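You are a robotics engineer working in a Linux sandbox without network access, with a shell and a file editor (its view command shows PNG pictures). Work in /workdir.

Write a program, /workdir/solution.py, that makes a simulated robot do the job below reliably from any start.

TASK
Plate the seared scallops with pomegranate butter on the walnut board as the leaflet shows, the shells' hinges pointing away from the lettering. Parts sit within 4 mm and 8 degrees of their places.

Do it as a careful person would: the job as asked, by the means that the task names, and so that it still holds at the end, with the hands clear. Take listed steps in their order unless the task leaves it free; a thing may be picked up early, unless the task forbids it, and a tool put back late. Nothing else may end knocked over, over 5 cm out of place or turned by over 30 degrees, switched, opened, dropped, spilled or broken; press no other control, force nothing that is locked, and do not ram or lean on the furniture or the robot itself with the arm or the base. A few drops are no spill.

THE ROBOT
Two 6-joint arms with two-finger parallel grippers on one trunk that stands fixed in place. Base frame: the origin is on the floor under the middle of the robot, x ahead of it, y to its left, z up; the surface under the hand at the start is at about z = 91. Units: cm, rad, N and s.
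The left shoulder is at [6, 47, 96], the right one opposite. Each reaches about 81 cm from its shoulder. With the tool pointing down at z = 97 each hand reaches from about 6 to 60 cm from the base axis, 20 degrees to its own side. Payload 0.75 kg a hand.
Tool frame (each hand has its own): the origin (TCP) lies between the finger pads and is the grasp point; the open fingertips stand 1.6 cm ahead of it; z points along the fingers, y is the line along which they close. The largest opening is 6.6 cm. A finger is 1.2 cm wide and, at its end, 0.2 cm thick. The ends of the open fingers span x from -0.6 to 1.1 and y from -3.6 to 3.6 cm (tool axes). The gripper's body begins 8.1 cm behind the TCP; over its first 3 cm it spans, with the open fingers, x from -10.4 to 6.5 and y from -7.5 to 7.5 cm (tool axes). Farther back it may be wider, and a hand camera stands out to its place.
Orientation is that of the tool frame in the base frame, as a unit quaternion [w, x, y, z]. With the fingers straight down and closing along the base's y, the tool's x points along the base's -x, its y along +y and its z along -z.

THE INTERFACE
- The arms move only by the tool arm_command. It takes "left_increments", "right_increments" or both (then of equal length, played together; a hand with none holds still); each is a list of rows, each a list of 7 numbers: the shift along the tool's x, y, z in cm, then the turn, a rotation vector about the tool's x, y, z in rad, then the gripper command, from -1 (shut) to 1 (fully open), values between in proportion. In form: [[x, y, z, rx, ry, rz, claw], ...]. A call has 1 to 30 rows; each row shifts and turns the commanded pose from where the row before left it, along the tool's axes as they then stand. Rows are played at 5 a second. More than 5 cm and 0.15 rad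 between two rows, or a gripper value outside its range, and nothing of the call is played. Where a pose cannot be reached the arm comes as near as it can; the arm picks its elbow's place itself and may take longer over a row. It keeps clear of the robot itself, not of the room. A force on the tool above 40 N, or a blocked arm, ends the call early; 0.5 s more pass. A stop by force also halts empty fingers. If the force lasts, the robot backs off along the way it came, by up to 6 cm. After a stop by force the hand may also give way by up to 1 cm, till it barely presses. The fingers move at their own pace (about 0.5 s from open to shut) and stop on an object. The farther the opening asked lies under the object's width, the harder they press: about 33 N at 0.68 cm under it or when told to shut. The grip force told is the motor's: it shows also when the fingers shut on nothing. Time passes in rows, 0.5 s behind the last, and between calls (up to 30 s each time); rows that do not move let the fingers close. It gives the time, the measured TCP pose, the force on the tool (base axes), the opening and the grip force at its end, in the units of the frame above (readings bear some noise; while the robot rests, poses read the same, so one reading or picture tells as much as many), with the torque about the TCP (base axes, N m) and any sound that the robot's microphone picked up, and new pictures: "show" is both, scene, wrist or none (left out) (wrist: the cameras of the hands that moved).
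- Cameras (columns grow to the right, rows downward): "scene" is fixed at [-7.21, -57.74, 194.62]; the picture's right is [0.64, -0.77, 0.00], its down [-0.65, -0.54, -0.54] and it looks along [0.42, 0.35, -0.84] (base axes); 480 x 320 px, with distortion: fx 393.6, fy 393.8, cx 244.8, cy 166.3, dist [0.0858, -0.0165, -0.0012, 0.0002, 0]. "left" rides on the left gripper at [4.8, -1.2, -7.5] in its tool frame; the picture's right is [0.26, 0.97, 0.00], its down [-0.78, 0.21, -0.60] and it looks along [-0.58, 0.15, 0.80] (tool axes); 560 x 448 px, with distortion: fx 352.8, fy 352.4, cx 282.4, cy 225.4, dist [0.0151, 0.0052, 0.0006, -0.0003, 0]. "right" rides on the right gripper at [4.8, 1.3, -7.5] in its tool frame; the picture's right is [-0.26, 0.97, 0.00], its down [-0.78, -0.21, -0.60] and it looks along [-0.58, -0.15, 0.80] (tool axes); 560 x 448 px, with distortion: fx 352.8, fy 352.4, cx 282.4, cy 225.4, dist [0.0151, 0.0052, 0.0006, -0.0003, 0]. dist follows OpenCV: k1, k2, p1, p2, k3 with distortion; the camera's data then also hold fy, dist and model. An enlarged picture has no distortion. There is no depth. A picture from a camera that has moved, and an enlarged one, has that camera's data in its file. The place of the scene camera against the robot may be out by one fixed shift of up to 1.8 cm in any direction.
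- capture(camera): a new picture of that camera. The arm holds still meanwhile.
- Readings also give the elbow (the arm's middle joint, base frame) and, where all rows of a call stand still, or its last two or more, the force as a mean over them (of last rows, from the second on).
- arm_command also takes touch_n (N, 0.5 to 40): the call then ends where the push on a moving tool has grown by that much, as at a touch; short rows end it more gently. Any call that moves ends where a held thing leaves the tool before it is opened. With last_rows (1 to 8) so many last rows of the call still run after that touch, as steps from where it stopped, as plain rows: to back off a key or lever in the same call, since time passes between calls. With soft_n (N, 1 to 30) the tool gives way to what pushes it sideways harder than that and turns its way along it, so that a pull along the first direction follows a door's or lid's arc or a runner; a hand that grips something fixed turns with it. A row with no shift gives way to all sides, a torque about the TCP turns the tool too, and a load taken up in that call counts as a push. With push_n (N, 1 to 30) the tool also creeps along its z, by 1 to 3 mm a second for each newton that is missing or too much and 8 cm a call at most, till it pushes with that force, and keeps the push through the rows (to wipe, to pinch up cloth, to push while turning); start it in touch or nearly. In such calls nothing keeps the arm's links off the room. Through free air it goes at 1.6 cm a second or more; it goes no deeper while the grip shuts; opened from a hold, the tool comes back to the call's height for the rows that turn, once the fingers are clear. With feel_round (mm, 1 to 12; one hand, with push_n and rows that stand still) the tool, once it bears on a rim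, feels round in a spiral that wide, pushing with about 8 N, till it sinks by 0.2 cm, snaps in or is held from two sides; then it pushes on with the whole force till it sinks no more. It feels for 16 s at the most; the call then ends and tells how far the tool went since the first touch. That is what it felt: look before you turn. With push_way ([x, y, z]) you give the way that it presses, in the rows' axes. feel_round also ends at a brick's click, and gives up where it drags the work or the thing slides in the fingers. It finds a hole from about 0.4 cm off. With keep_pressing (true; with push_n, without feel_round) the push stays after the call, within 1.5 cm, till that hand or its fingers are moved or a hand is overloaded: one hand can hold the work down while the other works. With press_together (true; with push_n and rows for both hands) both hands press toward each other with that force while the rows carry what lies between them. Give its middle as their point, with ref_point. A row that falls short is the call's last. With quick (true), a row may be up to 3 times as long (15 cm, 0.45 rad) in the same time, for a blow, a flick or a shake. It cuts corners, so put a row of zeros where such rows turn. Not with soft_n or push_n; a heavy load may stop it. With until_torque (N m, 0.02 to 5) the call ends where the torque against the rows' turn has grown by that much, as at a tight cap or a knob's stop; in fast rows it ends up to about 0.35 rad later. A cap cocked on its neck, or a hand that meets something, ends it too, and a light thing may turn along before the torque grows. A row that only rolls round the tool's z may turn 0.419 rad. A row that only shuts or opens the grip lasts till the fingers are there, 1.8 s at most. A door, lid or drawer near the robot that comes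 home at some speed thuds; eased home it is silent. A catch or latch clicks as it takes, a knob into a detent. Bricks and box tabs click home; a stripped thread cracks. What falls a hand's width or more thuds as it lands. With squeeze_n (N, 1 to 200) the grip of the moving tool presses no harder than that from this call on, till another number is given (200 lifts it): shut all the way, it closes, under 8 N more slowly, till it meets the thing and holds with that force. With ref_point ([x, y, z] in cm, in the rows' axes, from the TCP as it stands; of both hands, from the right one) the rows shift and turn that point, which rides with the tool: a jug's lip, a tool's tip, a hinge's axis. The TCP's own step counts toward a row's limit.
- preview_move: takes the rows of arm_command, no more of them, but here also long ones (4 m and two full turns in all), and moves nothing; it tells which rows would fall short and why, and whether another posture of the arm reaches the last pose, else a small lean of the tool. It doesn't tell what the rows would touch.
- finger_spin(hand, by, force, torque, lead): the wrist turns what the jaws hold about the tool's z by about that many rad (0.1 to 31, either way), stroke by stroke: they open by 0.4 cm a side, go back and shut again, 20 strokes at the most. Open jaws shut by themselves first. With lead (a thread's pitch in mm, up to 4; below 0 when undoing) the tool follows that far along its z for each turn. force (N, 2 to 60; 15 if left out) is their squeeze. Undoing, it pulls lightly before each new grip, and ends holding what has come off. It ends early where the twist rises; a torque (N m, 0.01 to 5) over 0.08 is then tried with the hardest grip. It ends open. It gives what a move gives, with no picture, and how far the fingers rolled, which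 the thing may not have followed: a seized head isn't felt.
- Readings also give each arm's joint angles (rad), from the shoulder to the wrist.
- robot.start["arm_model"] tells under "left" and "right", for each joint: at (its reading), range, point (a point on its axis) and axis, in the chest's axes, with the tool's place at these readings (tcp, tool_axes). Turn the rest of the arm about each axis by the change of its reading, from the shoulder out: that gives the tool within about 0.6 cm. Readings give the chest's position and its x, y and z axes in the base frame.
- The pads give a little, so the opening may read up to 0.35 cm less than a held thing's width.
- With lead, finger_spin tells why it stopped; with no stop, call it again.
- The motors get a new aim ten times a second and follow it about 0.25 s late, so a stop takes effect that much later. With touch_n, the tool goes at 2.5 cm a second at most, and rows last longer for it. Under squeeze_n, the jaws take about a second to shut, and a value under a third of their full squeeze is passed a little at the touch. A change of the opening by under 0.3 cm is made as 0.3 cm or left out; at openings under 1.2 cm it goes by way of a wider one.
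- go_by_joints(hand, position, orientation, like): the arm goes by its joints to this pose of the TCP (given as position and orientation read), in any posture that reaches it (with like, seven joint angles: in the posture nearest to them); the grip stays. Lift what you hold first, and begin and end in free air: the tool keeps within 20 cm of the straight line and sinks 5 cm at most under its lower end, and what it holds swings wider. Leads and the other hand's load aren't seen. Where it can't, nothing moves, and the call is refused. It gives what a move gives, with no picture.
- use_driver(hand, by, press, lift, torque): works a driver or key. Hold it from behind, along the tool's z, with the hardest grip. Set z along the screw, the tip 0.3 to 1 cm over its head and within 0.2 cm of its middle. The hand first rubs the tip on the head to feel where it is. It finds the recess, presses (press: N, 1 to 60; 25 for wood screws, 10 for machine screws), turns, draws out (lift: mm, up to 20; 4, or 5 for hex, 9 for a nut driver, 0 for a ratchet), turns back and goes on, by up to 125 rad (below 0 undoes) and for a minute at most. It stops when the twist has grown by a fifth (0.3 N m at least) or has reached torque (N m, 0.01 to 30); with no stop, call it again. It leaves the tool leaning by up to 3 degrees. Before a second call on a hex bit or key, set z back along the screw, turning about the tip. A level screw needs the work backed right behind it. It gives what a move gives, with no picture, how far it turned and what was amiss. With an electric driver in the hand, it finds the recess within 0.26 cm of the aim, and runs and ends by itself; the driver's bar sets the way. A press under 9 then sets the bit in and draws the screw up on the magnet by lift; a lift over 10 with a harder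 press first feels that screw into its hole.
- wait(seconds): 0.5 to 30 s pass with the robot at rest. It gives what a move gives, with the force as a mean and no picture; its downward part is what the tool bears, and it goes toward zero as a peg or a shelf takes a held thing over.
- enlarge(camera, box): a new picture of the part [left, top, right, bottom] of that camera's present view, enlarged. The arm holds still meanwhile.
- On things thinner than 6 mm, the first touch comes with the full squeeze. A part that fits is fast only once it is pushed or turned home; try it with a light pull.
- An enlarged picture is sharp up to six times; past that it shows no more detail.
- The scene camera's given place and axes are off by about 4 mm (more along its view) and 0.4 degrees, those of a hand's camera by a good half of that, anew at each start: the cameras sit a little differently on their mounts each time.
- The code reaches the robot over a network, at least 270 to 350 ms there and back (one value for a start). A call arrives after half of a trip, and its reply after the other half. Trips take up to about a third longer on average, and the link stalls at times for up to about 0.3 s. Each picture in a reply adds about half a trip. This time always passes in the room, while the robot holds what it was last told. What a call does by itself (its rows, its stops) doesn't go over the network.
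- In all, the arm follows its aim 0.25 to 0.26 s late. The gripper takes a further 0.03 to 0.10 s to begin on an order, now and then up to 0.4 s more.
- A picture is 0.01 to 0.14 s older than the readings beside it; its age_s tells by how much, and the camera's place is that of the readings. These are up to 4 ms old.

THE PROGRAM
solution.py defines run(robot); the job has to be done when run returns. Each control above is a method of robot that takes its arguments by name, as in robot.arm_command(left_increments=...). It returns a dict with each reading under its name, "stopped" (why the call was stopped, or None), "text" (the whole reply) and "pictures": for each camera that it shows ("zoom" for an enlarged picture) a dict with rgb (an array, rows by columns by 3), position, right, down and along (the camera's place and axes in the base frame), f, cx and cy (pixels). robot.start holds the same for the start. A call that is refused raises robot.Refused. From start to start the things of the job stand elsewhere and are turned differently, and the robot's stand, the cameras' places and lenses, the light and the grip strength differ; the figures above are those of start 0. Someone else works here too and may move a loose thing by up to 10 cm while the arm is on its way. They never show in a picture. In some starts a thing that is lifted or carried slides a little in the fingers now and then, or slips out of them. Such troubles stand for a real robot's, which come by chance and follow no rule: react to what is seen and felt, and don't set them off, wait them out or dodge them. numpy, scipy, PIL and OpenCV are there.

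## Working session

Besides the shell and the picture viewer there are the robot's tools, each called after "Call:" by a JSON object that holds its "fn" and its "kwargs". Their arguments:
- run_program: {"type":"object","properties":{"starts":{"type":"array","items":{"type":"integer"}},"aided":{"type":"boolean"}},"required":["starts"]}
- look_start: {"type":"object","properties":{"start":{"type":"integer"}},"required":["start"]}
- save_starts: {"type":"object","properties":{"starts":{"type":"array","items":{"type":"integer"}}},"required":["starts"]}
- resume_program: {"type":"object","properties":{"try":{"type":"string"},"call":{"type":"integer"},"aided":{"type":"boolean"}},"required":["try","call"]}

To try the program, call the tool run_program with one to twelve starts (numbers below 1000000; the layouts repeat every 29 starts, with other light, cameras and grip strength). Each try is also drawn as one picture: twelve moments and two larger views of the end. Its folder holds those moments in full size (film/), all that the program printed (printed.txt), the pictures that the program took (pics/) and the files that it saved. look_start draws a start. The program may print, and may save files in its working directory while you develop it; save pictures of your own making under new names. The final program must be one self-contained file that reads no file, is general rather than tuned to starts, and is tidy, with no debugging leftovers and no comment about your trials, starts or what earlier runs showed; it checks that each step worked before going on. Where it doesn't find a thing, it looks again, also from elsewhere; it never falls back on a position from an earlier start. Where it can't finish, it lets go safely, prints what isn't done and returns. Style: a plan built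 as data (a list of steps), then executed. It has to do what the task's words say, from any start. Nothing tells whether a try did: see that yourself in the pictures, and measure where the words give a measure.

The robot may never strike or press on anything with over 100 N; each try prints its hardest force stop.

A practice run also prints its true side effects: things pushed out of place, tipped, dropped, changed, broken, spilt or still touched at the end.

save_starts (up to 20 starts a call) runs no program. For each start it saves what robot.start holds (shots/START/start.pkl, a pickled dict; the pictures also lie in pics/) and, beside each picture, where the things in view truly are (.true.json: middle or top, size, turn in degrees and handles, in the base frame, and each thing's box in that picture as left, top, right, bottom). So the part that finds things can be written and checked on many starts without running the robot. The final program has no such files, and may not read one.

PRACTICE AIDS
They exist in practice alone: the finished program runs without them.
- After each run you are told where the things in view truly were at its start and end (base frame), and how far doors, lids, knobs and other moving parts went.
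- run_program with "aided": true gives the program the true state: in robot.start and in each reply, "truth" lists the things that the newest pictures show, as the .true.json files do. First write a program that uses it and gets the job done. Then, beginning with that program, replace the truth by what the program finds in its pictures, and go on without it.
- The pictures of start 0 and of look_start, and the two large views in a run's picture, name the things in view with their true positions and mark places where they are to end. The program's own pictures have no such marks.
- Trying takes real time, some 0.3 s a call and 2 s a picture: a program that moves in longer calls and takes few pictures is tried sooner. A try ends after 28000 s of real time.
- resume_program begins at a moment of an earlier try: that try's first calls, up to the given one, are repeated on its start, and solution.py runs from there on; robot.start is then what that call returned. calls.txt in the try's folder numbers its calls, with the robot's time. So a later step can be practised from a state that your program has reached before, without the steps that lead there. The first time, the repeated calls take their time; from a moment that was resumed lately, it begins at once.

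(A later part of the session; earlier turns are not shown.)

Call:
{"fn": "run_program", "kwargs": {"starts": [110,111,112,113,114,115,116,117,118]}}

```text
start 110: the program ran to its end; ended at 1029 s after 405 calls; force stops 0; side effects: none; picture: runs/032_start110/film.png
truly, at the start (base frame, cm): walnut serving board middle [50.1, 21.2, 92.0], turned -91.0 degrees; shell dish middle [49.1, 50.1, 92.2], turned -75.0 degrees; seared king scallop middle [35.5, 36.2, 92.7], turned -90.0 degrees; pomegranate butter pat middle [35.9, 16.1, 91.6], turned 5.0 degrees; shell dish middle [37.4, 47.2, 92.2], turned -110.0 degrees; seared king scallop middle [35.5, 29.0, 92.7], turned -20.0 degrees; pomegranate butter pat middle [38.9, 7.2, 92.0], turned 85.0 degrees; shell dish middle [41.9, 61.9, 92.2], turned -102.0 degrees; seared king scallop middle [35.5, 21.8, 92.7], turned 50.0 degrees; pomegranate butter pat middle [31.5, 0.8, 92.1], turned -46.0 degrees; pomegranate jelly cup middle [52.3, -4.9, 92.8], turned 157.0 degrees; lemon half middle [44.2, -4.2, 92.5], turned 58.0 degrees; steel resting tray middle [35.5, 29.0, 91.4], turned -90.0 degrees; leaflet middle [41.0, -35.1, 104.3], turned -89.0 degrees; butter slate middle [35.0, 5.7, 91.3], turned -90.0 degrees; utensil crock middle [70.0, -45.0, 99.0], turned -90.0 degrees
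truly, at the end (base frame, cm): walnut serving board middle [50.1, 21.2, 92.0], turned -91.0 degrees; shell dish middle [51.3, 35.4, 93.6], turned -90.0 degrees; seared king scallop middle [50.6, 18.1, 94.8], turned -64.0 degrees; pomegranate butter pat middle [50.7, 26.8, 96.7], turned 41.0 degrees; shell dish middle [51.1, 26.8, 93.6], turned -92.0 degrees; seared king scallop middle [51.1, 35.5, 94.8], turned 15.0 degrees; pomegranate butter pat middle [51.0, 35.5, 96.7], turned 118.0 degrees; shell dish middle [50.8, 18.0, 93.6], turned -91.0 degrees; seared king scallop middle [51.0, 26.8, 94.8], turned 94.0 degrees; pomegranate butter pat middle [50.5, 18.1, 96.7], turned 68.0 degrees; pomegranate jelly cup middle [52.1, 10.6, 94.2], turned -177.0 degrees; lemon half middle [47.5, 5.7, 93.9], turned 102.0 degrees; leaflet middle [41.0, -35.1, 104.3], turned -89.0 degrees; steel resting tray middle [35.5, 29.0, 91.4], turned -90.0 degrees
truly, parts that move: salt mill head turns from 0 (shut) to 360 (open) degrees: 0 at the start, 0 to 0 on the way, 0 at the end; pepper mill head turns from 0 (shut) to 360 (open) degrees: -0 at the start, -0 to -0 on the way, -0 at the end; steel roll-top box lid turns from 0 (shut) to 78 (open) degrees: -0 at the start, -0 to -0 on the way, -0 at the end
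Trying again: the butter pat is not where it was.

start 111: the program ran to its end; ended at 1323 s after 509 calls; force stops 0; side effects: none; picture: runs/032_start111/film.png
truly, at the start (base frame, cm): walnut serving board middle [54.7, 16.2, 92.0], turned -92.0 degrees; shell dish middle [55.7, 45.7, 92.2], turned -54.0 degrees; seared king scallop middle [39.2, 32.5, 92.7], turned -81.0 degrees; pomegranate butter pat middle [48.2, -6.2, 91.6], turned 101.0 degrees; shell dish middle [42.0, 49.3, 92.2], turned 56.0 degrees; seared king scallop middle [40.4, 25.4, 92.7], turned -11.0 degrees; pomegranate butter pat middle [36.8, -12.7, 91.6], turned 172.0 degrees; shell dish middle [42.1, 66.0, 92.2], turned 131.0 degrees; seared king scallop middle [41.6, 18.3, 92.7], turned 59.0 degrees; pomegranate butter pat middle [34.0, 3.4, 91.6], turned 149.0 degrees; pomegranate jelly cup middle [55.3, -9.9, 92.8], turned 120.0 degrees; lemon half middle [44.4, -12.7, 92.5], turned 127.0 degrees; butter slate middle [40.5, 0.7, 91.3], turned -90.0 degrees; steel resting tray middle [40.4, 25.4, 91.4], turned -81.0 degrees; leaflet middle [49.1, -39.9, 104.3], turned -95.0 degrees
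truly, at the end (base frame, cm): walnut serving board middle [54.7, 16.2, 92.0], turned -92.0 degrees; shell dish middle [55.5, 13.0, 93.6], turned -92.0 degrees; seared king scallop middle [55.2, 13.1, 94.8], turned -92.0 degrees; pomegranate butter pat middle [55.4, 13.0, 96.7], turned 121.0 degrees; shell dish middle [56.2, 30.3, 93.6], turned -90.0 degrees; seared king scallop middle [55.9, 30.4, 94.8], turned 16.0 degrees; pomegranate butter pat middle [55.6, 21.6, 96.7], turned -156.0 degrees; shell dish middle [55.7, 21.7, 93.6], turned -93.0 degrees; seared king scallop middle [55.5, 21.7, 94.8], turned 84.0 degrees; pomegranate butter pat middle [55.8, 30.5, 96.7], turned 175.0 degrees; pomegranate jelly cup middle [56.4, 5.6, 94.2], turned -170.0 degrees; lemon half middle [51.8, 0.8, 93.9], turned -155.0 degrees; leaflet middle [49.1, -39.9, 104.3], turned -95.0 degrees; steel resting tray middle [40.4, 25.4, 91.4], turned -81.0 degrees
truly, parts that move: salt mill head turns from 0 (shut) to 360 (open) degrees: 0 at the start, 0 to 0 on the way, 0 at the end; pepper mill head turns from 0 (shut) to 360 (open) degrees: -0 at the start, -0 to -0 on the way, -0 at the end; steel roll-top box lid turns from 0 (shut) to 78 (open) degrees: -0 at the start, -0 to -0 on the way, -0 at the end

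start 112: the program ran to its end; ended at 1096 s after 428 calls; force stops 0; side effects: none; picture: runs/032_start112/film.png
truly, at the start (base frame, cm): walnut serving board middle [49.3, 6.9, 92.0], turned -92.0 degrees; shell dish middle [49.8, 31.9, 92.2], turned -85.0 degrees; seared king scallop middle [35.6, 19.9, 92.7], turned -88.0 degrees; pomegranate butter pat middle [44.0, -15.8, 91.6], turned -166.0 degrees; shell dish middle [35.5, 31.5, 92.2], turned -117.0 degrees; seared king scallop middle [35.9, 12.7, 92.7], turned -18.0 degrees; pomegranate butter pat middle [30.1, 14.6, 91.6], turned 130.0 degrees; shell dish middle [39.6, 45.0, 92.2], turned 97.0 degrees; seared king scallop middle [36.1, 5.5, 92.7], turned 52.0 degrees; pomegranate butter pat middle [30.8, -10.7, 92.1], turned 165.0 degrees; pomegranate jelly cup middle [53.2, -18.8, 92.8], turned -178.0 degrees; lemon half middle [44.7, -23.9, 92.5], turned -116.0 degrees; butter slate middle [34.4, -11.3, 91.3], turned -91.0 degrees; steel resting tray middle [35.9, 12.7, 91.4], turned -88.0 degrees; leaflet middle [39.3, -50.7, 104.3], turned -88.0 degrees
truly, at the end (base frame, cm): walnut serving board middle [49.3, 6.9, 92.0], turned -92.0 degrees; shell dish middle [50.1, 3.8, 93.6], turned -92.0 degrees; seared king scallop middle [50.4, 21.1, 94.8], turned -54.0 degrees; pomegranate butter pat middle [49.8, 3.8, 96.7], turned -130.0 degrees; shell dish middle [50.5, 21.2, 93.6], turned -92.0 degrees; seared king scallop middle [50.0, 12.4, 94.8], turned -11.0 degrees; pomegranate butter pat middle [50.2, 21.2, 96.7], turned 110.0 degrees; shell dish middle [50.2, 12.5, 93.6], turned -91.0 degrees; seared king scallop middle [49.9, 3.7, 94.8], turned 50.0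 degrees; pomegranate butter pat middle [49.9, 12.5, 96.7], turned 173.0 degrees; pomegranate jelly cup middle [51.2, -3.6, 94.2], turned -132.0 degrees; lemon half middle [46.8, -8.7, 93.9], turned -37.0 degrees; leaflet middle [39.3, -50.7, 104.3], turned -88.0 degrees; butter slate middle [34.4, -11.3, 91.3], turned -91.0 degrees
truly, parts that move: pepper mill head turns from 0 (shut) to 360 (open) degrees: -0 at the start, -0 to -0 on the way, -0 at the end; salt mill head turns from 0 (shut) to 360 (open) degrees: 0 at the start, 0 to 0 on the way, 0 at the end; steel roll-top box lid turns from 0 (shut) to 78 (open) degrees: -0 at the start, -0 to -0 on the way, -0 at the end
Trying again: the shell is not where it was.

start 113: the program ran to its end; ended at 1237 s after 482 calls; force stops 0; side effects: none; picture: runs/032_start113/film.png
truly, at the start (base frame, cm): walnut serving board middle [43.5, 11.5, 92.0], turned -90.0 degrees; shell dish middle [44.4, 39.9, 92.2], turned -81.0 degrees; seared king scallop middle [28.3, 25.8, 92.7], turned -88.0 degrees; pomegranate butter pat middle [34.2, 3.3, 92.0], turned -29.0 degrees; shell dish middle [34.0, 39.6, 92.2], turned -86.0 degrees; seared king scallop middle [28.5, 18.6, 92.7], turned -18.0 degrees; pomegranate butter pat middle [26.4, -17.2, 91.6], turned -35.0 degrees; shell dish middle [33.4, 50.2, 92.2], turned -167.0 degrees; seared king scallop middle [28.7, 11.4, 92.7], turned 52.0 degrees; pomegranate butter pat middle [31.8, -20.0, 91.6], turned -28.0 degrees; pomegranate jelly cup middle [47.8, -17.9, 92.8], turned 43.0 degrees; lemon half middle [40.2, -12.0, 92.5], turned 180.0 degrees; butter slate middle [30.3, -3.9, 91.3], turned -92.0 degrees; steel resting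 tray middle [28.5, 18.6, 91.4], turned -88.0 degrees; leaflet middle [40.4, -45.0, 104.3], turned -90.0 degrees; measuring jug middle [62.5, -21.0, 98.2], turned 20.0 degrees
truly, at the end (base frame, cm): walnut serving board middle [43.5, 11.5, 92.0], turned -90.0 degrees; shell dish middle [44.3, 25.8, 93.6], turned -91.0 degrees; seared king scallop middle [44.2, 8.4, 94.8], turned -90.0 degrees; pomegranate butter pat middle [44.0, 17.2, 96.7], turned -36.0 degrees; shell dish middle [44.4, 17.1, 93.6], turned -90.0 degrees; seared king scallop middle [44.1, 17.1, 94.8], turned -11.0 degrees; pomegranate butter pat middle [44.1, 25.8, 96.7], turned 10.0 degrees; shell dish middle [44.3, 8.5, 93.6], turned -91.0 degrees; seared king scallop middle [44.1, 25.8, 94.8], turned 79.0 degrees; pomegranate butter pat middle [44.1, 8.2, 96.7], turned 13.0 degrees; pomegranate jelly cup middle [45.7, 0.9, 94.2], turned 112.0 degrees; lemon half middle [41.2, -4.2, 93.9], turned 164.0 degrees; leaflet middle [40.4, -45.0, 104.3], turned -90.0 degrees; butter slate middle [30.3, -3.9, 91.3], turned -92.0 degrees; steel resting tray middle [28.5, 18.6, 91.4], turned -88.0 degrees
truly, parts that move: salt mill head turns from 0 (shut) to 360 (open) degrees: 0 at the start, 0 to 0 on the way, 0 at the end; pepper mill head turns from 0 (shut) to 360 (open) degrees: -0 at the start, -0 to -0 on the way, -0 at the end; steel roll-top box lid turns from 0 (shut) to 78 (open) degrees: -0 at the start, -0 to -0 on the way, -0 at the end
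Trying again: the left arm was stopped: stopped in row 7 (left hand): the held thing left the tool; the commanded pose is now the measured one.

start 114: the program ran to its end; ended at 1239 s after 487 calls; force stops 0; side effects: none; picture: runs/032_start114/film.png
truly, at the start (base frame, cm): walnut serving board middle [43.4, 14.8, 92.0], turned -88.0 degrees; shell dish middle [42.0, 40.0, 92.2], turned -85.0 degrees; seared king scallop middle [30.5, 31.2, 92.7], turned -90.0 degrees; pomegranate butter pat middle [29.5, -7.4, 92.3], turned -7.0 degrees; shell dish middle [29.7, 41.6, 92.2], turned -99.0 degrees; seared king scallop middle [30.5, 24.0, 92.7], turned -20.0 degrees; pomegranate butter pat middle [23.8, 22.5, 91.6], turned 108.0 degrees; shell dish middle [45.7, 58.8, 92.2], turned -51.0 degrees; seared king scallop middle [30.5, 16.8, 92.7], turned 50.0 degrees; pomegranate butter pat middle [24.8, 7.4, 91.6], turned 52.0 degrees; pomegranate jelly cup middle [43.0, -10.3, 92.8], turned -176.0 degrees; lemon half middle [31.3, -13.0, 92.5], turned -101.0 degrees; leaflet middle [37.3, -40.3, 104.3], turned -95.0 degrees; steel resting tray middle [30.5, 24.0, 91.4], turned -90.0 degrees; salt mill head middle [74.1, 41.2, 107.5], turned to 0.0 degrees (shut 0.0, open 360.0); pepper mill head middle [73.9, 47.8, 107.5], turned to -0.0 degrees (shut 0.0, open 360.0)
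truly, at the end (base frame, cm): walnut serving board middle [43.4, 14.8, 92.0], turned -88.0 degrees; shell dish middle [43.9, 29.0, 93.6], turned -88.0 degrees; seared king scallop middle [43.8, 20.4, 94.8], turned -106.0 degrees; pomegranate butter pat middle [44.0, 11.8, 96.7], turned 22.0 degrees; shell dish middle [44.0, 20.4, 93.6], turned -88.0 degrees; seared king scallop middle [43.7, 29.2, 94.8], turned 0.0 degrees; pomegranate butter pat middle [43.9, 20.3, 96.7], turned 119.0 degrees; shell dish middle [44.4, 11.7, 93.6], turned -87.0 degrees; seared king scallop middle [43.9, 11.8, 94.8], turned 42.0 degrees; pomegranate butter pat middle [43.6, 29.1, 96.7], turned 81.0 degrees; pomegranate jelly cup middle [45.9, 4.3, 94.2], turned -83.0 degrees; lemon half middle [41.6, -1.0, 93.9], turned -54.0 degrees; leaflet middle [37.3, -40.3, 104.3], turned -95.0 degrees; steel resting tray middle [30.5, 24.0, 91.4], turned -90.0 degrees; butter slate middle [30.5, 0.7, 91.3], turned -90.0 degrees
truly, parts that move: salt mill head turns from 0 (shut) to 360 (open) degrees: 0 at the start, 0 to 0 on the way, 0 at the end; pepper mill head turns from 0 (shut) to 360 (open) degrees: -0 at the start, -0 to -0 on the way, -0 at the end

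start 115: the program ran to its end; ended at 1099 s after 420 calls; force stops 0; side effects: none; picture: runs/032_start115/film.png
truly, at the start (base frame, cm): walnut serving board middle [43.2, 19.0, 92.0], turned -88.0 degrees; shell dish middle [41.8, 46.4, 92.2], turned -157.0 degrees; seared king scallop middle [29.7, 29.8, 92.7], turned -94.0 degrees; pomegranate butter pat middle [25.6, 35.0, 92.1], turned 48.0 degrees; shell dish middle [30.9, 48.6, 92.2], turned -7.0 degrees; seared king scallop middle [29.2, 22.6, 92.7], turned -24.0 degrees; pomegranate butter pat middle [39.8, -5.1, 91.6], turned -74.0 degrees; shell dish middle [43.3, 60.3, 92.2], turned -170.0 degrees; seared king scallop middle [28.6, 15.4, 92.7], turned 46.0 degrees; pomegranate butter pat middle [29.3, -13.8, 91.6], turned 84.0 degrees; pomegranate jelly cup middle [46.7, -12.5, 92.8], turned 48.0 degrees; lemon half middle [35.5, -12.5, 92.5], turned -106.0 degrees; butter slate middle [30.5, 0.7, 91.3], turned -90.0 degrees; steel resting tray middle [29.2, 22.6, 91.4], turned -94.0 degrees; measuring jug middle [62.5, -16.0, 98.2], turned 20.0 degrees; leaflet middle [40.0, -40.5, 104.3], turned -88.0 degrees
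truly, at the end (base frame, cm): walnut serving board middle [43.2, 19.0, 92.0], turned -88.0 degrees; shell dish middle [43.7, 33.4, 93.6], turned -90.0 degrees; seared king scallop middle [43.4, 33.3, 94.8], turned -83.0 degrees; pomegranate butter pat middle [43.5, 24.6, 96.7], turned 52.0 degrees; shell dish middle [43.8, 24.6, 93.6], turned -87.0 degrees; seared king scallop middle [43.9, 16.0, 94.8], turned -22.0 degrees; pomegranate butter pat middle [43.8, 16.0, 96.7], turned -52.0 degrees; shell dish middle [44.2, 16.1, 93.6], turned -89.0 degrees; seared king scallop middle [43.6, 24.6, 94.8], turned 57.0 degrees; pomegranate butter pat middle [43.3, 33.5, 96.7], turned 141.0 degrees; pomegranate jelly cup middle [45.6, 8.6, 94.2], turned 146.0 degrees; lemon half middle [41.6, 3.5, 93.9], turned -42.0 degrees; leaflet middle [40.0, -40.5, 104.3], turned -88.0 degrees; steel resting tray middle [29.2, 22.6, 91.4], turned -94.0 degrees; butter slate middle [30.5, 0.7, 91.3], turned -90.0 degrees
truly, parts that move: salt mill head turns from 0 (shut) to 360 (open) degrees: 0 at the start, 0 to 0 on the way, 0 at the end; pepper mill head turns from 0 (shut) to 360 (open) degrees: -0 at the start, -0 to -0 on the way, -0 at the end; steel roll-top box lid turns from 0 (shut) to 78 (open) degrees: -0 at the start, -0 to -0 on the way, -0 at the end

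start 116: the program ran to its end; ended at 1802 s after 648 calls; force stops 0; side effects: none; picture: runs/032_start116/film.png
truly, at the start (base frame, cm): walnut serving board middle [48.7, 5.3, 92.0], turned -87.0 degrees; shell dish middle [51.9, 35.9, 92.2], turned -80.0 degrees; seared king scallop middle [33.7, 20.2, 92.7], turned -87.0 degrees; pomegranate butter pat middle [33.2, -13.9, 92.0], turned -77.0 degrees; shell dish middle [36.6, 37.3, 92.2], turned -83.0 degrees; seared king scallop middle [34.0, 13.1, 92.7], turned -17.0 degrees; pomegranate butter pat middle [32.0, -7.6, 91.6], turned -159.0 degrees; shell dish middle [50.6, 55.4, 92.2], turned 99.0 degrees; seared king scallop middle [34.4, 5.9, 92.7], turned 53.0 degrees; pomegranate butter pat middle [44.4, -23.2, 91.6], turned -120.0 degrees; pomegranate jelly cup middle [50.3, -22.0, 92.8], turned -106.0 degrees; lemon half middle [35.2, -22.1, 92.5], turned -179.0 degrees; steel resting tray middle [34.0, 13.1, 91.4], turned -87.0 degrees; butter slate middle [36.6, -8.9, 91.3], turned -85.0 degrees; leaflet middle [43.5, -49.9, 104.3], turned -89.0 degrees; measuring jug middle [67.5, -26.0, 98.2], turned 20.0 degrees
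truly, at the end (base frame, cm): walnut serving board middle [48.7, 5.3, 92.0], turned -87.0 degrees; shell dish middle [49.8, 2.3, 93.6], turned -87.0 degrees; seared king scallop middle [49.6, 2.2, 94.8], turned -92.0 degrees; pomegranate butter pat middle [48.3, 19.6, 96.7], turned -38.0 degrees; shell dish middle [49.2, 10.9, 93.6], turned -85.0 degrees; seared king scallop middle [49.0, 10.8, 94.8], turned -47.0 degrees; pomegranate butter pat middle [49.0, 10.9, 96.7], turned 147.0 degrees; shell dish middle [48.6, 19.6, 93.6], turned -86.0 degrees; seared king scallop middle [48.2, 19.7, 94.8], turned 66.0 degrees; pomegranate butter pat middle [49.6, 2.1, 96.7], turned 3.0 degrees; pomegranate jelly cup middle [51.4, -5.1, 94.2], turned 6.0 degrees; lemon half middle [47.4, -10.3, 93.9], turned -157.0 degrees; leaflet middle [43.5, -49.9, 104.3], turned -89.0 degrees; butter slate middle [36.6, -8.9, 91.3], turned -85.0 degrees
truly, parts that move: pepper mill head turns from 0 (shut) to 360 (open) degrees: -0 at the start, -0 to -0 on the way, -0 at the end; salt mill head turns from 0 (shut) to 360 (open) degrees: 0 at the start, 0 to 0 on the way, 0 at the end; steel roll-top box lid turns from 0 (shut) to 78 (open) degrees: -0 at the start, -0 to -0 on the way, -0 at the end
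Trying again: the left arm was stopped: stopped in row 11 (left hand): the held thing left the tool; the commanded pose is now the measured one.
Trying again: the toppled scallop is not where it was.
Trying again: the left arm was stopped: stopped in row 7 (left hand): the held thing left the tool; the commanded pose is now the measured one.

start 117: the program ran to its end; ended at 1146 s after 455 calls; force stops 0; side effects: none; picture: runs/032_start117/film.png
truly, at the start (base frame, cm): walnut serving board middle [42.4, 11.1, 92.0], turned -91.0 degrees; shell dish middle [44.5, 38.6, 92.2], turned -156.0 degrees; seared king scallop middle [30.5, 26.2, 92.7], turned -90.0 degrees; pomegranate butter pat middle [29.4, -18.4, 91.6], turned 137.0 degrees; shell dish middle [31.9, 40.3, 92.2], turned -128.0 degrees; seared king scallop middle [30.5, 19.0, 92.7], turned -20.0 degrees; pomegranate butter pat middle [26.9, -12.6, 92.1], turned 30.0 degrees; shell dish middle [29.5, 52.0, 92.2], turned 92.0 degrees; seared king scallop middle [30.5, 11.8, 92.7], turned 50.0 degrees; pomegranate butter pat middle [25.3, 4.8, 91.6], turned -57.0 degrees; pomegranate jelly cup middle [48.1, -17.3, 92.8], turned -93.0 degrees; lemon half middle [40.8, -13.6, 92.5], turned -180.0 degrees; steel resting tray middle [30.5, 19.0, 91.4], turned -90.0 degrees; butter slate middle [30.5, -4.3, 91.3], turned -90.0 degrees; leaflet middle [40.4, -45.0, 104.3], turned -90.0 degrees; measuring jug middle [62.5, -21.0, 98.2], turned 20.0 degrees
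truly, at the end (base frame, cm): walnut serving board middle [42.4, 11.1, 92.0], turned -91.0 degrees; shell dish middle [43.3, 7.9, 93.6], turned -90.0 degrees; seared king scallop middle [43.1, 25.3, 94.8], turned -91.0 degrees; pomegranate butter pat middle [43.0, 7.8, 96.7], turned 155.0 degrees; shell dish middle [43.4, 25.2, 93.6], turned -90.0 degrees; seared king scallop middle [43.1, 16.7, 94.8], turned -11.0 degrees; pomegranate butter pat middle [43.2, 25.2, 96.7], turned 81.0 degrees; shell dish middle [43.4, 16.7, 93.6], turned -90.0 degrees; seared king scallop middle [43.0, 7.9, 94.8], turned 59.0 degrees; pomegranate butter pat middle [43.1, 16.6, 96.7], turned -21.0 degrees; pomegranate jelly cup middle [44.6, 0.3, 94.2], turned -3.0 degrees; lemon half middle [40.0, -4.5, 93.9], turned 172.0 degrees; leaflet middle [40.4, -45.0, 104.3], turned -90.0 degrees; butter slate middle [30.5, -4.3, 91.3], turned -90.0 degrees; steel resting tray middle [30.5, 19.0, 91.4], turned -90.0 degrees
truly, parts that move: salt mill head turns from 0 (shut) to 360 (open) degrees: 0 at the start, 0 to 0 on the way, 0 at the end; pepper mill head turns from 0 (shut) to 360 (open) degrees: -0 at the start, -0 to -0 on the way, -0 at the end; steel roll-top box lid turns from 0 (shut) to 78 (open) degrees: -0 at the start, -0 to -0 on the way, -0 at the end

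start 118: the program ran to its end; ended at 1309 s after 488 calls; force stops 0; side effects: none; picture: runs/032_start118/film.png
truly, at the start (base frame, cm): walnut serving board middle [53.4, 11.9, 92.0], turned -87.0 degrees; shell dish middle [53.8, 37.5, 92.2], turned -78.0 degrees; seared king scallop middle [39.7, 25.3, 92.7], turned -96.0 degrees; pomegranate butter pat middle [35.4, 2.1, 91.6], turned 93.0 degrees; shell dish middle [40.1, 42.8, 92.2], turned 162.0 degrees; seared king scallop middle [38.9, 18.2, 92.7], turned -26.0 degrees; pomegranate butter pat middle [52.1, -12.5, 91.6], turned -124.0 degrees; shell dish middle [54.3, 47.7, 92.2], turned 96.0 degrees; seared king scallop middle [38.2, 11.0, 92.7], turned 44.0 degrees; pomegranate butter pat middle [34.7, -4.5, 91.6], turned -87.0 degrees; pomegranate jelly cup middle [53.4, -19.0, 92.8], turned 150.0 degrees; lemon half middle [45.0, -18.8, 92.5], turned 97.0 degrees; butter slate middle [40.5, -4.3, 91.3], turned -90.0 degrees; steel resting tray middle [38.9, 18.2, 91.4], turned -96.0 degrees; leaflet middle [47.3, -45.4, 104.3], turned -90.0 degrees
truly, at the end (base frame, cm): walnut serving board middle [53.4, 11.9, 92.0], turned -87.0 degrees; shell dish middle [54.4, 8.8, 93.6], turned -86.0 degrees; seared king scallop middle [54.0, 8.8, 94.8], turned -111.0 degrees; pomegranate butter pat middle [53.1, 26.2, 96.7], turned 95.0 degrees; shell dish middle [54.0, 17.6, 93.6], turned -88.0 degrees; seared king scallop middle [53.2, 26.3, 94.8], turned -5.0 degrees; pomegranate butter pat middle [54.0, 8.8, 96.7], turned -57.0 degrees; shell dish middle [53.5, 26.3, 93.6], turned -88.0 degrees; seared king scallop middle [53.8, 17.6, 94.8], turned 56.0 degrees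; pomegranate butter pat middle [53.8, 17.4, 96.7], turned -55.0 degrees; pomegranate jelly cup middle [56.0, 1.4, 94.2], turned -119.0 degrees; lemon half middle [52.1, -3.7, 93.9], turned -162.0 degrees; leaflet middle [47.3, -45.4, 104.3], turned -90.0 degrees; steel resting tray middle [38.9, 18.2, 91.4], turned -96.0 degrees; butter slate middle [40.5, -4.3, 91.3], turned -90.0 degrees
truly, parts that move: salt mill head turns from 0 (shut) to 360 (open) degrees: 0 at the start, 0 to 0 on the way, 0 at the end; pepper mill head turns from 0 (shut) to 360 (open) degrees: -0 at the start, -0 to -0 on the way, -0 at the end; steel roll-top box lid turns from 0 (shut) to 78 (open) degrees: -0 at the start, -0 to -0 on the way, -0 at the end
Trying again: the shell is not where it was.
```

```bash
cd /workdir && cat src/*.py | diff - solution.py && echo same && python3 chk2.py <<E
110 50.1 21.2 -91|51.3 35.4 -90;51.1 26.8 -92;50.8 18.0 -91|50.6 18.1;51.1 35.5;51.0 26.8|50.7 26.8;51.0 35.5;50.5 18.1|52.1 10.6|47.5 5.7
111 54.7 16.2 -92|55.5 13.0 -92;56.2 30.3 -90;55.7 21.7 -93|55.2 13.1;55.9 30.4;55.5 21.7|55.4 13.0;55.6 21.6;55.8 30.5|56.4 5.6|51.8 0.8
112 49.3 6.9 -92|50.1 3.8 -92;50.5 21.2 -92;50.2 12.5 -91|50.4 21.1;50.0 12.4;49.9 3.7|49.8 3.8;50.2 21.2;49.9 12.5|51.2 -3.6|46.8 -8.7
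113 43.5 11.5 -90|44.3 25.8 -91;44.4 17.1 -90;44.3 8.5 -91|44.2 8.4;44.1 17.1;44.1 25.8|44.0 17.2;44.1 25.8;44.1 8.2|45.7 0.9|41.2 -4.2
114 43.4 14.8 -88|43.9 29.0 -88;44.0 20.4 -88;44.4 11.7 -87|43.8 20.4;43.7 29.2;43.9 11.8|44.0 11.8;43.9 20.3;43.6 29.1|45.9 4.3|41.6 -1.0
115 43.2 19.0 -88|43.7 33.4 -90;43.8 24.6 -87;44.2 16.1 -89|43.4 33.3;43.9 16.0;43.6 24.6|43.5 24.6;43.8 16.0;43.3 33.5|45.6 8.6|41.6 3.5
116 48.7 5.3 -87|49.8 2.3 -87;49.2 10.9 -85;48.6 19.6 -86|49.6 2.2;49.0 10.8;48.2 19.7|48.3 19.6;49.0 10.9;49.6 2.1|51.4 -5.1|47.4 -10.3
117 42.4 11.1 -91|43.3 7.9 -90;43.4 25.2 -90;43.4 16.7 -90|43.1 25.3;43.1 16.7;43.0 7.9|43.0 7.8;43.2 25.2;43.1 16.6|44.6 0.3|40.0 -4.5
118 53.4 11.9 -87|54.4 8.8 -86;54.0 17.6 -88;53.5 26.3 -88|54.0 8.8;53.2 26.3;53.8 17.6|53.1 26.2;54.0 8.8;53.8 17.4|56.0 1.4|52.1 -3.7
E
cat chk2.py
```

```text
same
110 max 1.8 mm, 1 deg | she 0.9 she 0.4 she 1.0 sca 0.4 sca 0.6 sca 1.8 pat 1.2 pat 0.4 pat 1.1 cup 1.0 lem 0.6
111 max 2.6 mm, 2 deg | she 0.7 she 1.7 she 1.2 sca 0.8 sca 0.7 sca 0.6 pat 2.6 pat 1.8 pat 1.0 cup 1.3 lem 1.2
112 max 1.9 mm, 1 deg | she 0.5 she 0.5 she 1.2 sca 1.7 sca 0.8 sca 1.2 pat 0.4 pat 0.6 pat 1.3 cup 1.9 lem 1.1
113 max 1.7 mm, 1 deg | she 0.8 she 0.3 she 1.5 sca 1.3 sca 0.2 sca 0.1 pat 1.4 pat 0.1 pat 1.7 cup 0.3 lem 1.3
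114 max 2.0 mm, 1 deg | she 1.3 she 1.2 she 0.5 sca 0.3 sca 1.2 sca 2.0 pat 1.3 pat 1.2 pat 0.2 cup 0.7 lem 1.3
115 max 2.1 mm, 2 deg | she 1.1 she 1.0 she 2.1 sca 0.7 sca 1.1 sca 0.1 pat 1.0 pat 1.4 pat 1.8 cup 2.1 lem 2.1
116 max 2.2 mm, 2 deg | she 0.8 she 0.5 she 1.0 sca 1.3 sca 1.3 sca 2.2 pat 1.1 pat 0.6 pat 1.7 cup 1.7 lem 1.4
117 max 2.1 mm, 1 deg | she 0.9 she 2.1 she 0.7 sca 1.1 sca 0.6 sca 0.8 pat 1.7 pat 2.1 pat 1.0 cup 1.8 lem 0.3
118 max 1.6 mm, 1 deg | she 0.4 she 0.8 she 0.8 sca 1.4 sca 0.9 sca 1.4 pat 1.4 pat 1.4 pat 1.6 cup 1.5 lem 1.4
"""compact input: one try per line: name bx by byaw | x y yaw (shells) ; | x y (scallops) | x y (pats) | cup | lemon"""
import sys,numpy as np
S=[(-14.31,.58),(-5.59,.58),(3.13,.58)]; R=[S,S,S,[(10.63,2.21)],[(15.62,-2.19)]]; N=['she','sca','pat','cup','lem']
for line in sys.stdin:
    if not line.strip(): continue
    p=line.split('|'); name,bx,by,ba=p[0].split(); res=[]
    for da in np.arange(-.5,.51,.05):
        a=np.radians(float(ba)+da); M=np.array([[np.cos(a),np.sin(a)],[-np.sin(a),np.cos(a)]]); out=[]
        for k,g in enumerate(p[1:]):
            sites=set()
            for it in g.split(';'):
                v=list(map(float,it.split())); uv=M@(np.array(v[:2])-[float(bx),float(by)]); t=0
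                if k==0: t=(v[2]-float(ba)+180)%360-180; uv=uv-.29*np.array([-np.sin(np.radians(t)),np.cos(np.radians(t))])
                d=[np.linalg.norm(uv-r)*10 for r in R[k]]; sites.add(np.argmin(d)); out.append((N[k],min(d),t))
            assert len(sites)==len(R[k])
        res.append((sum(o[1]**2 for o in out),out))
    out=min(res)[1]; print(name,'max %.1f mm, %d deg |'%(max(o[1] for o in out),max(abs(o[2]) for o in out)),' '.join('%s %.1f'%o[:2] for o in out))
```

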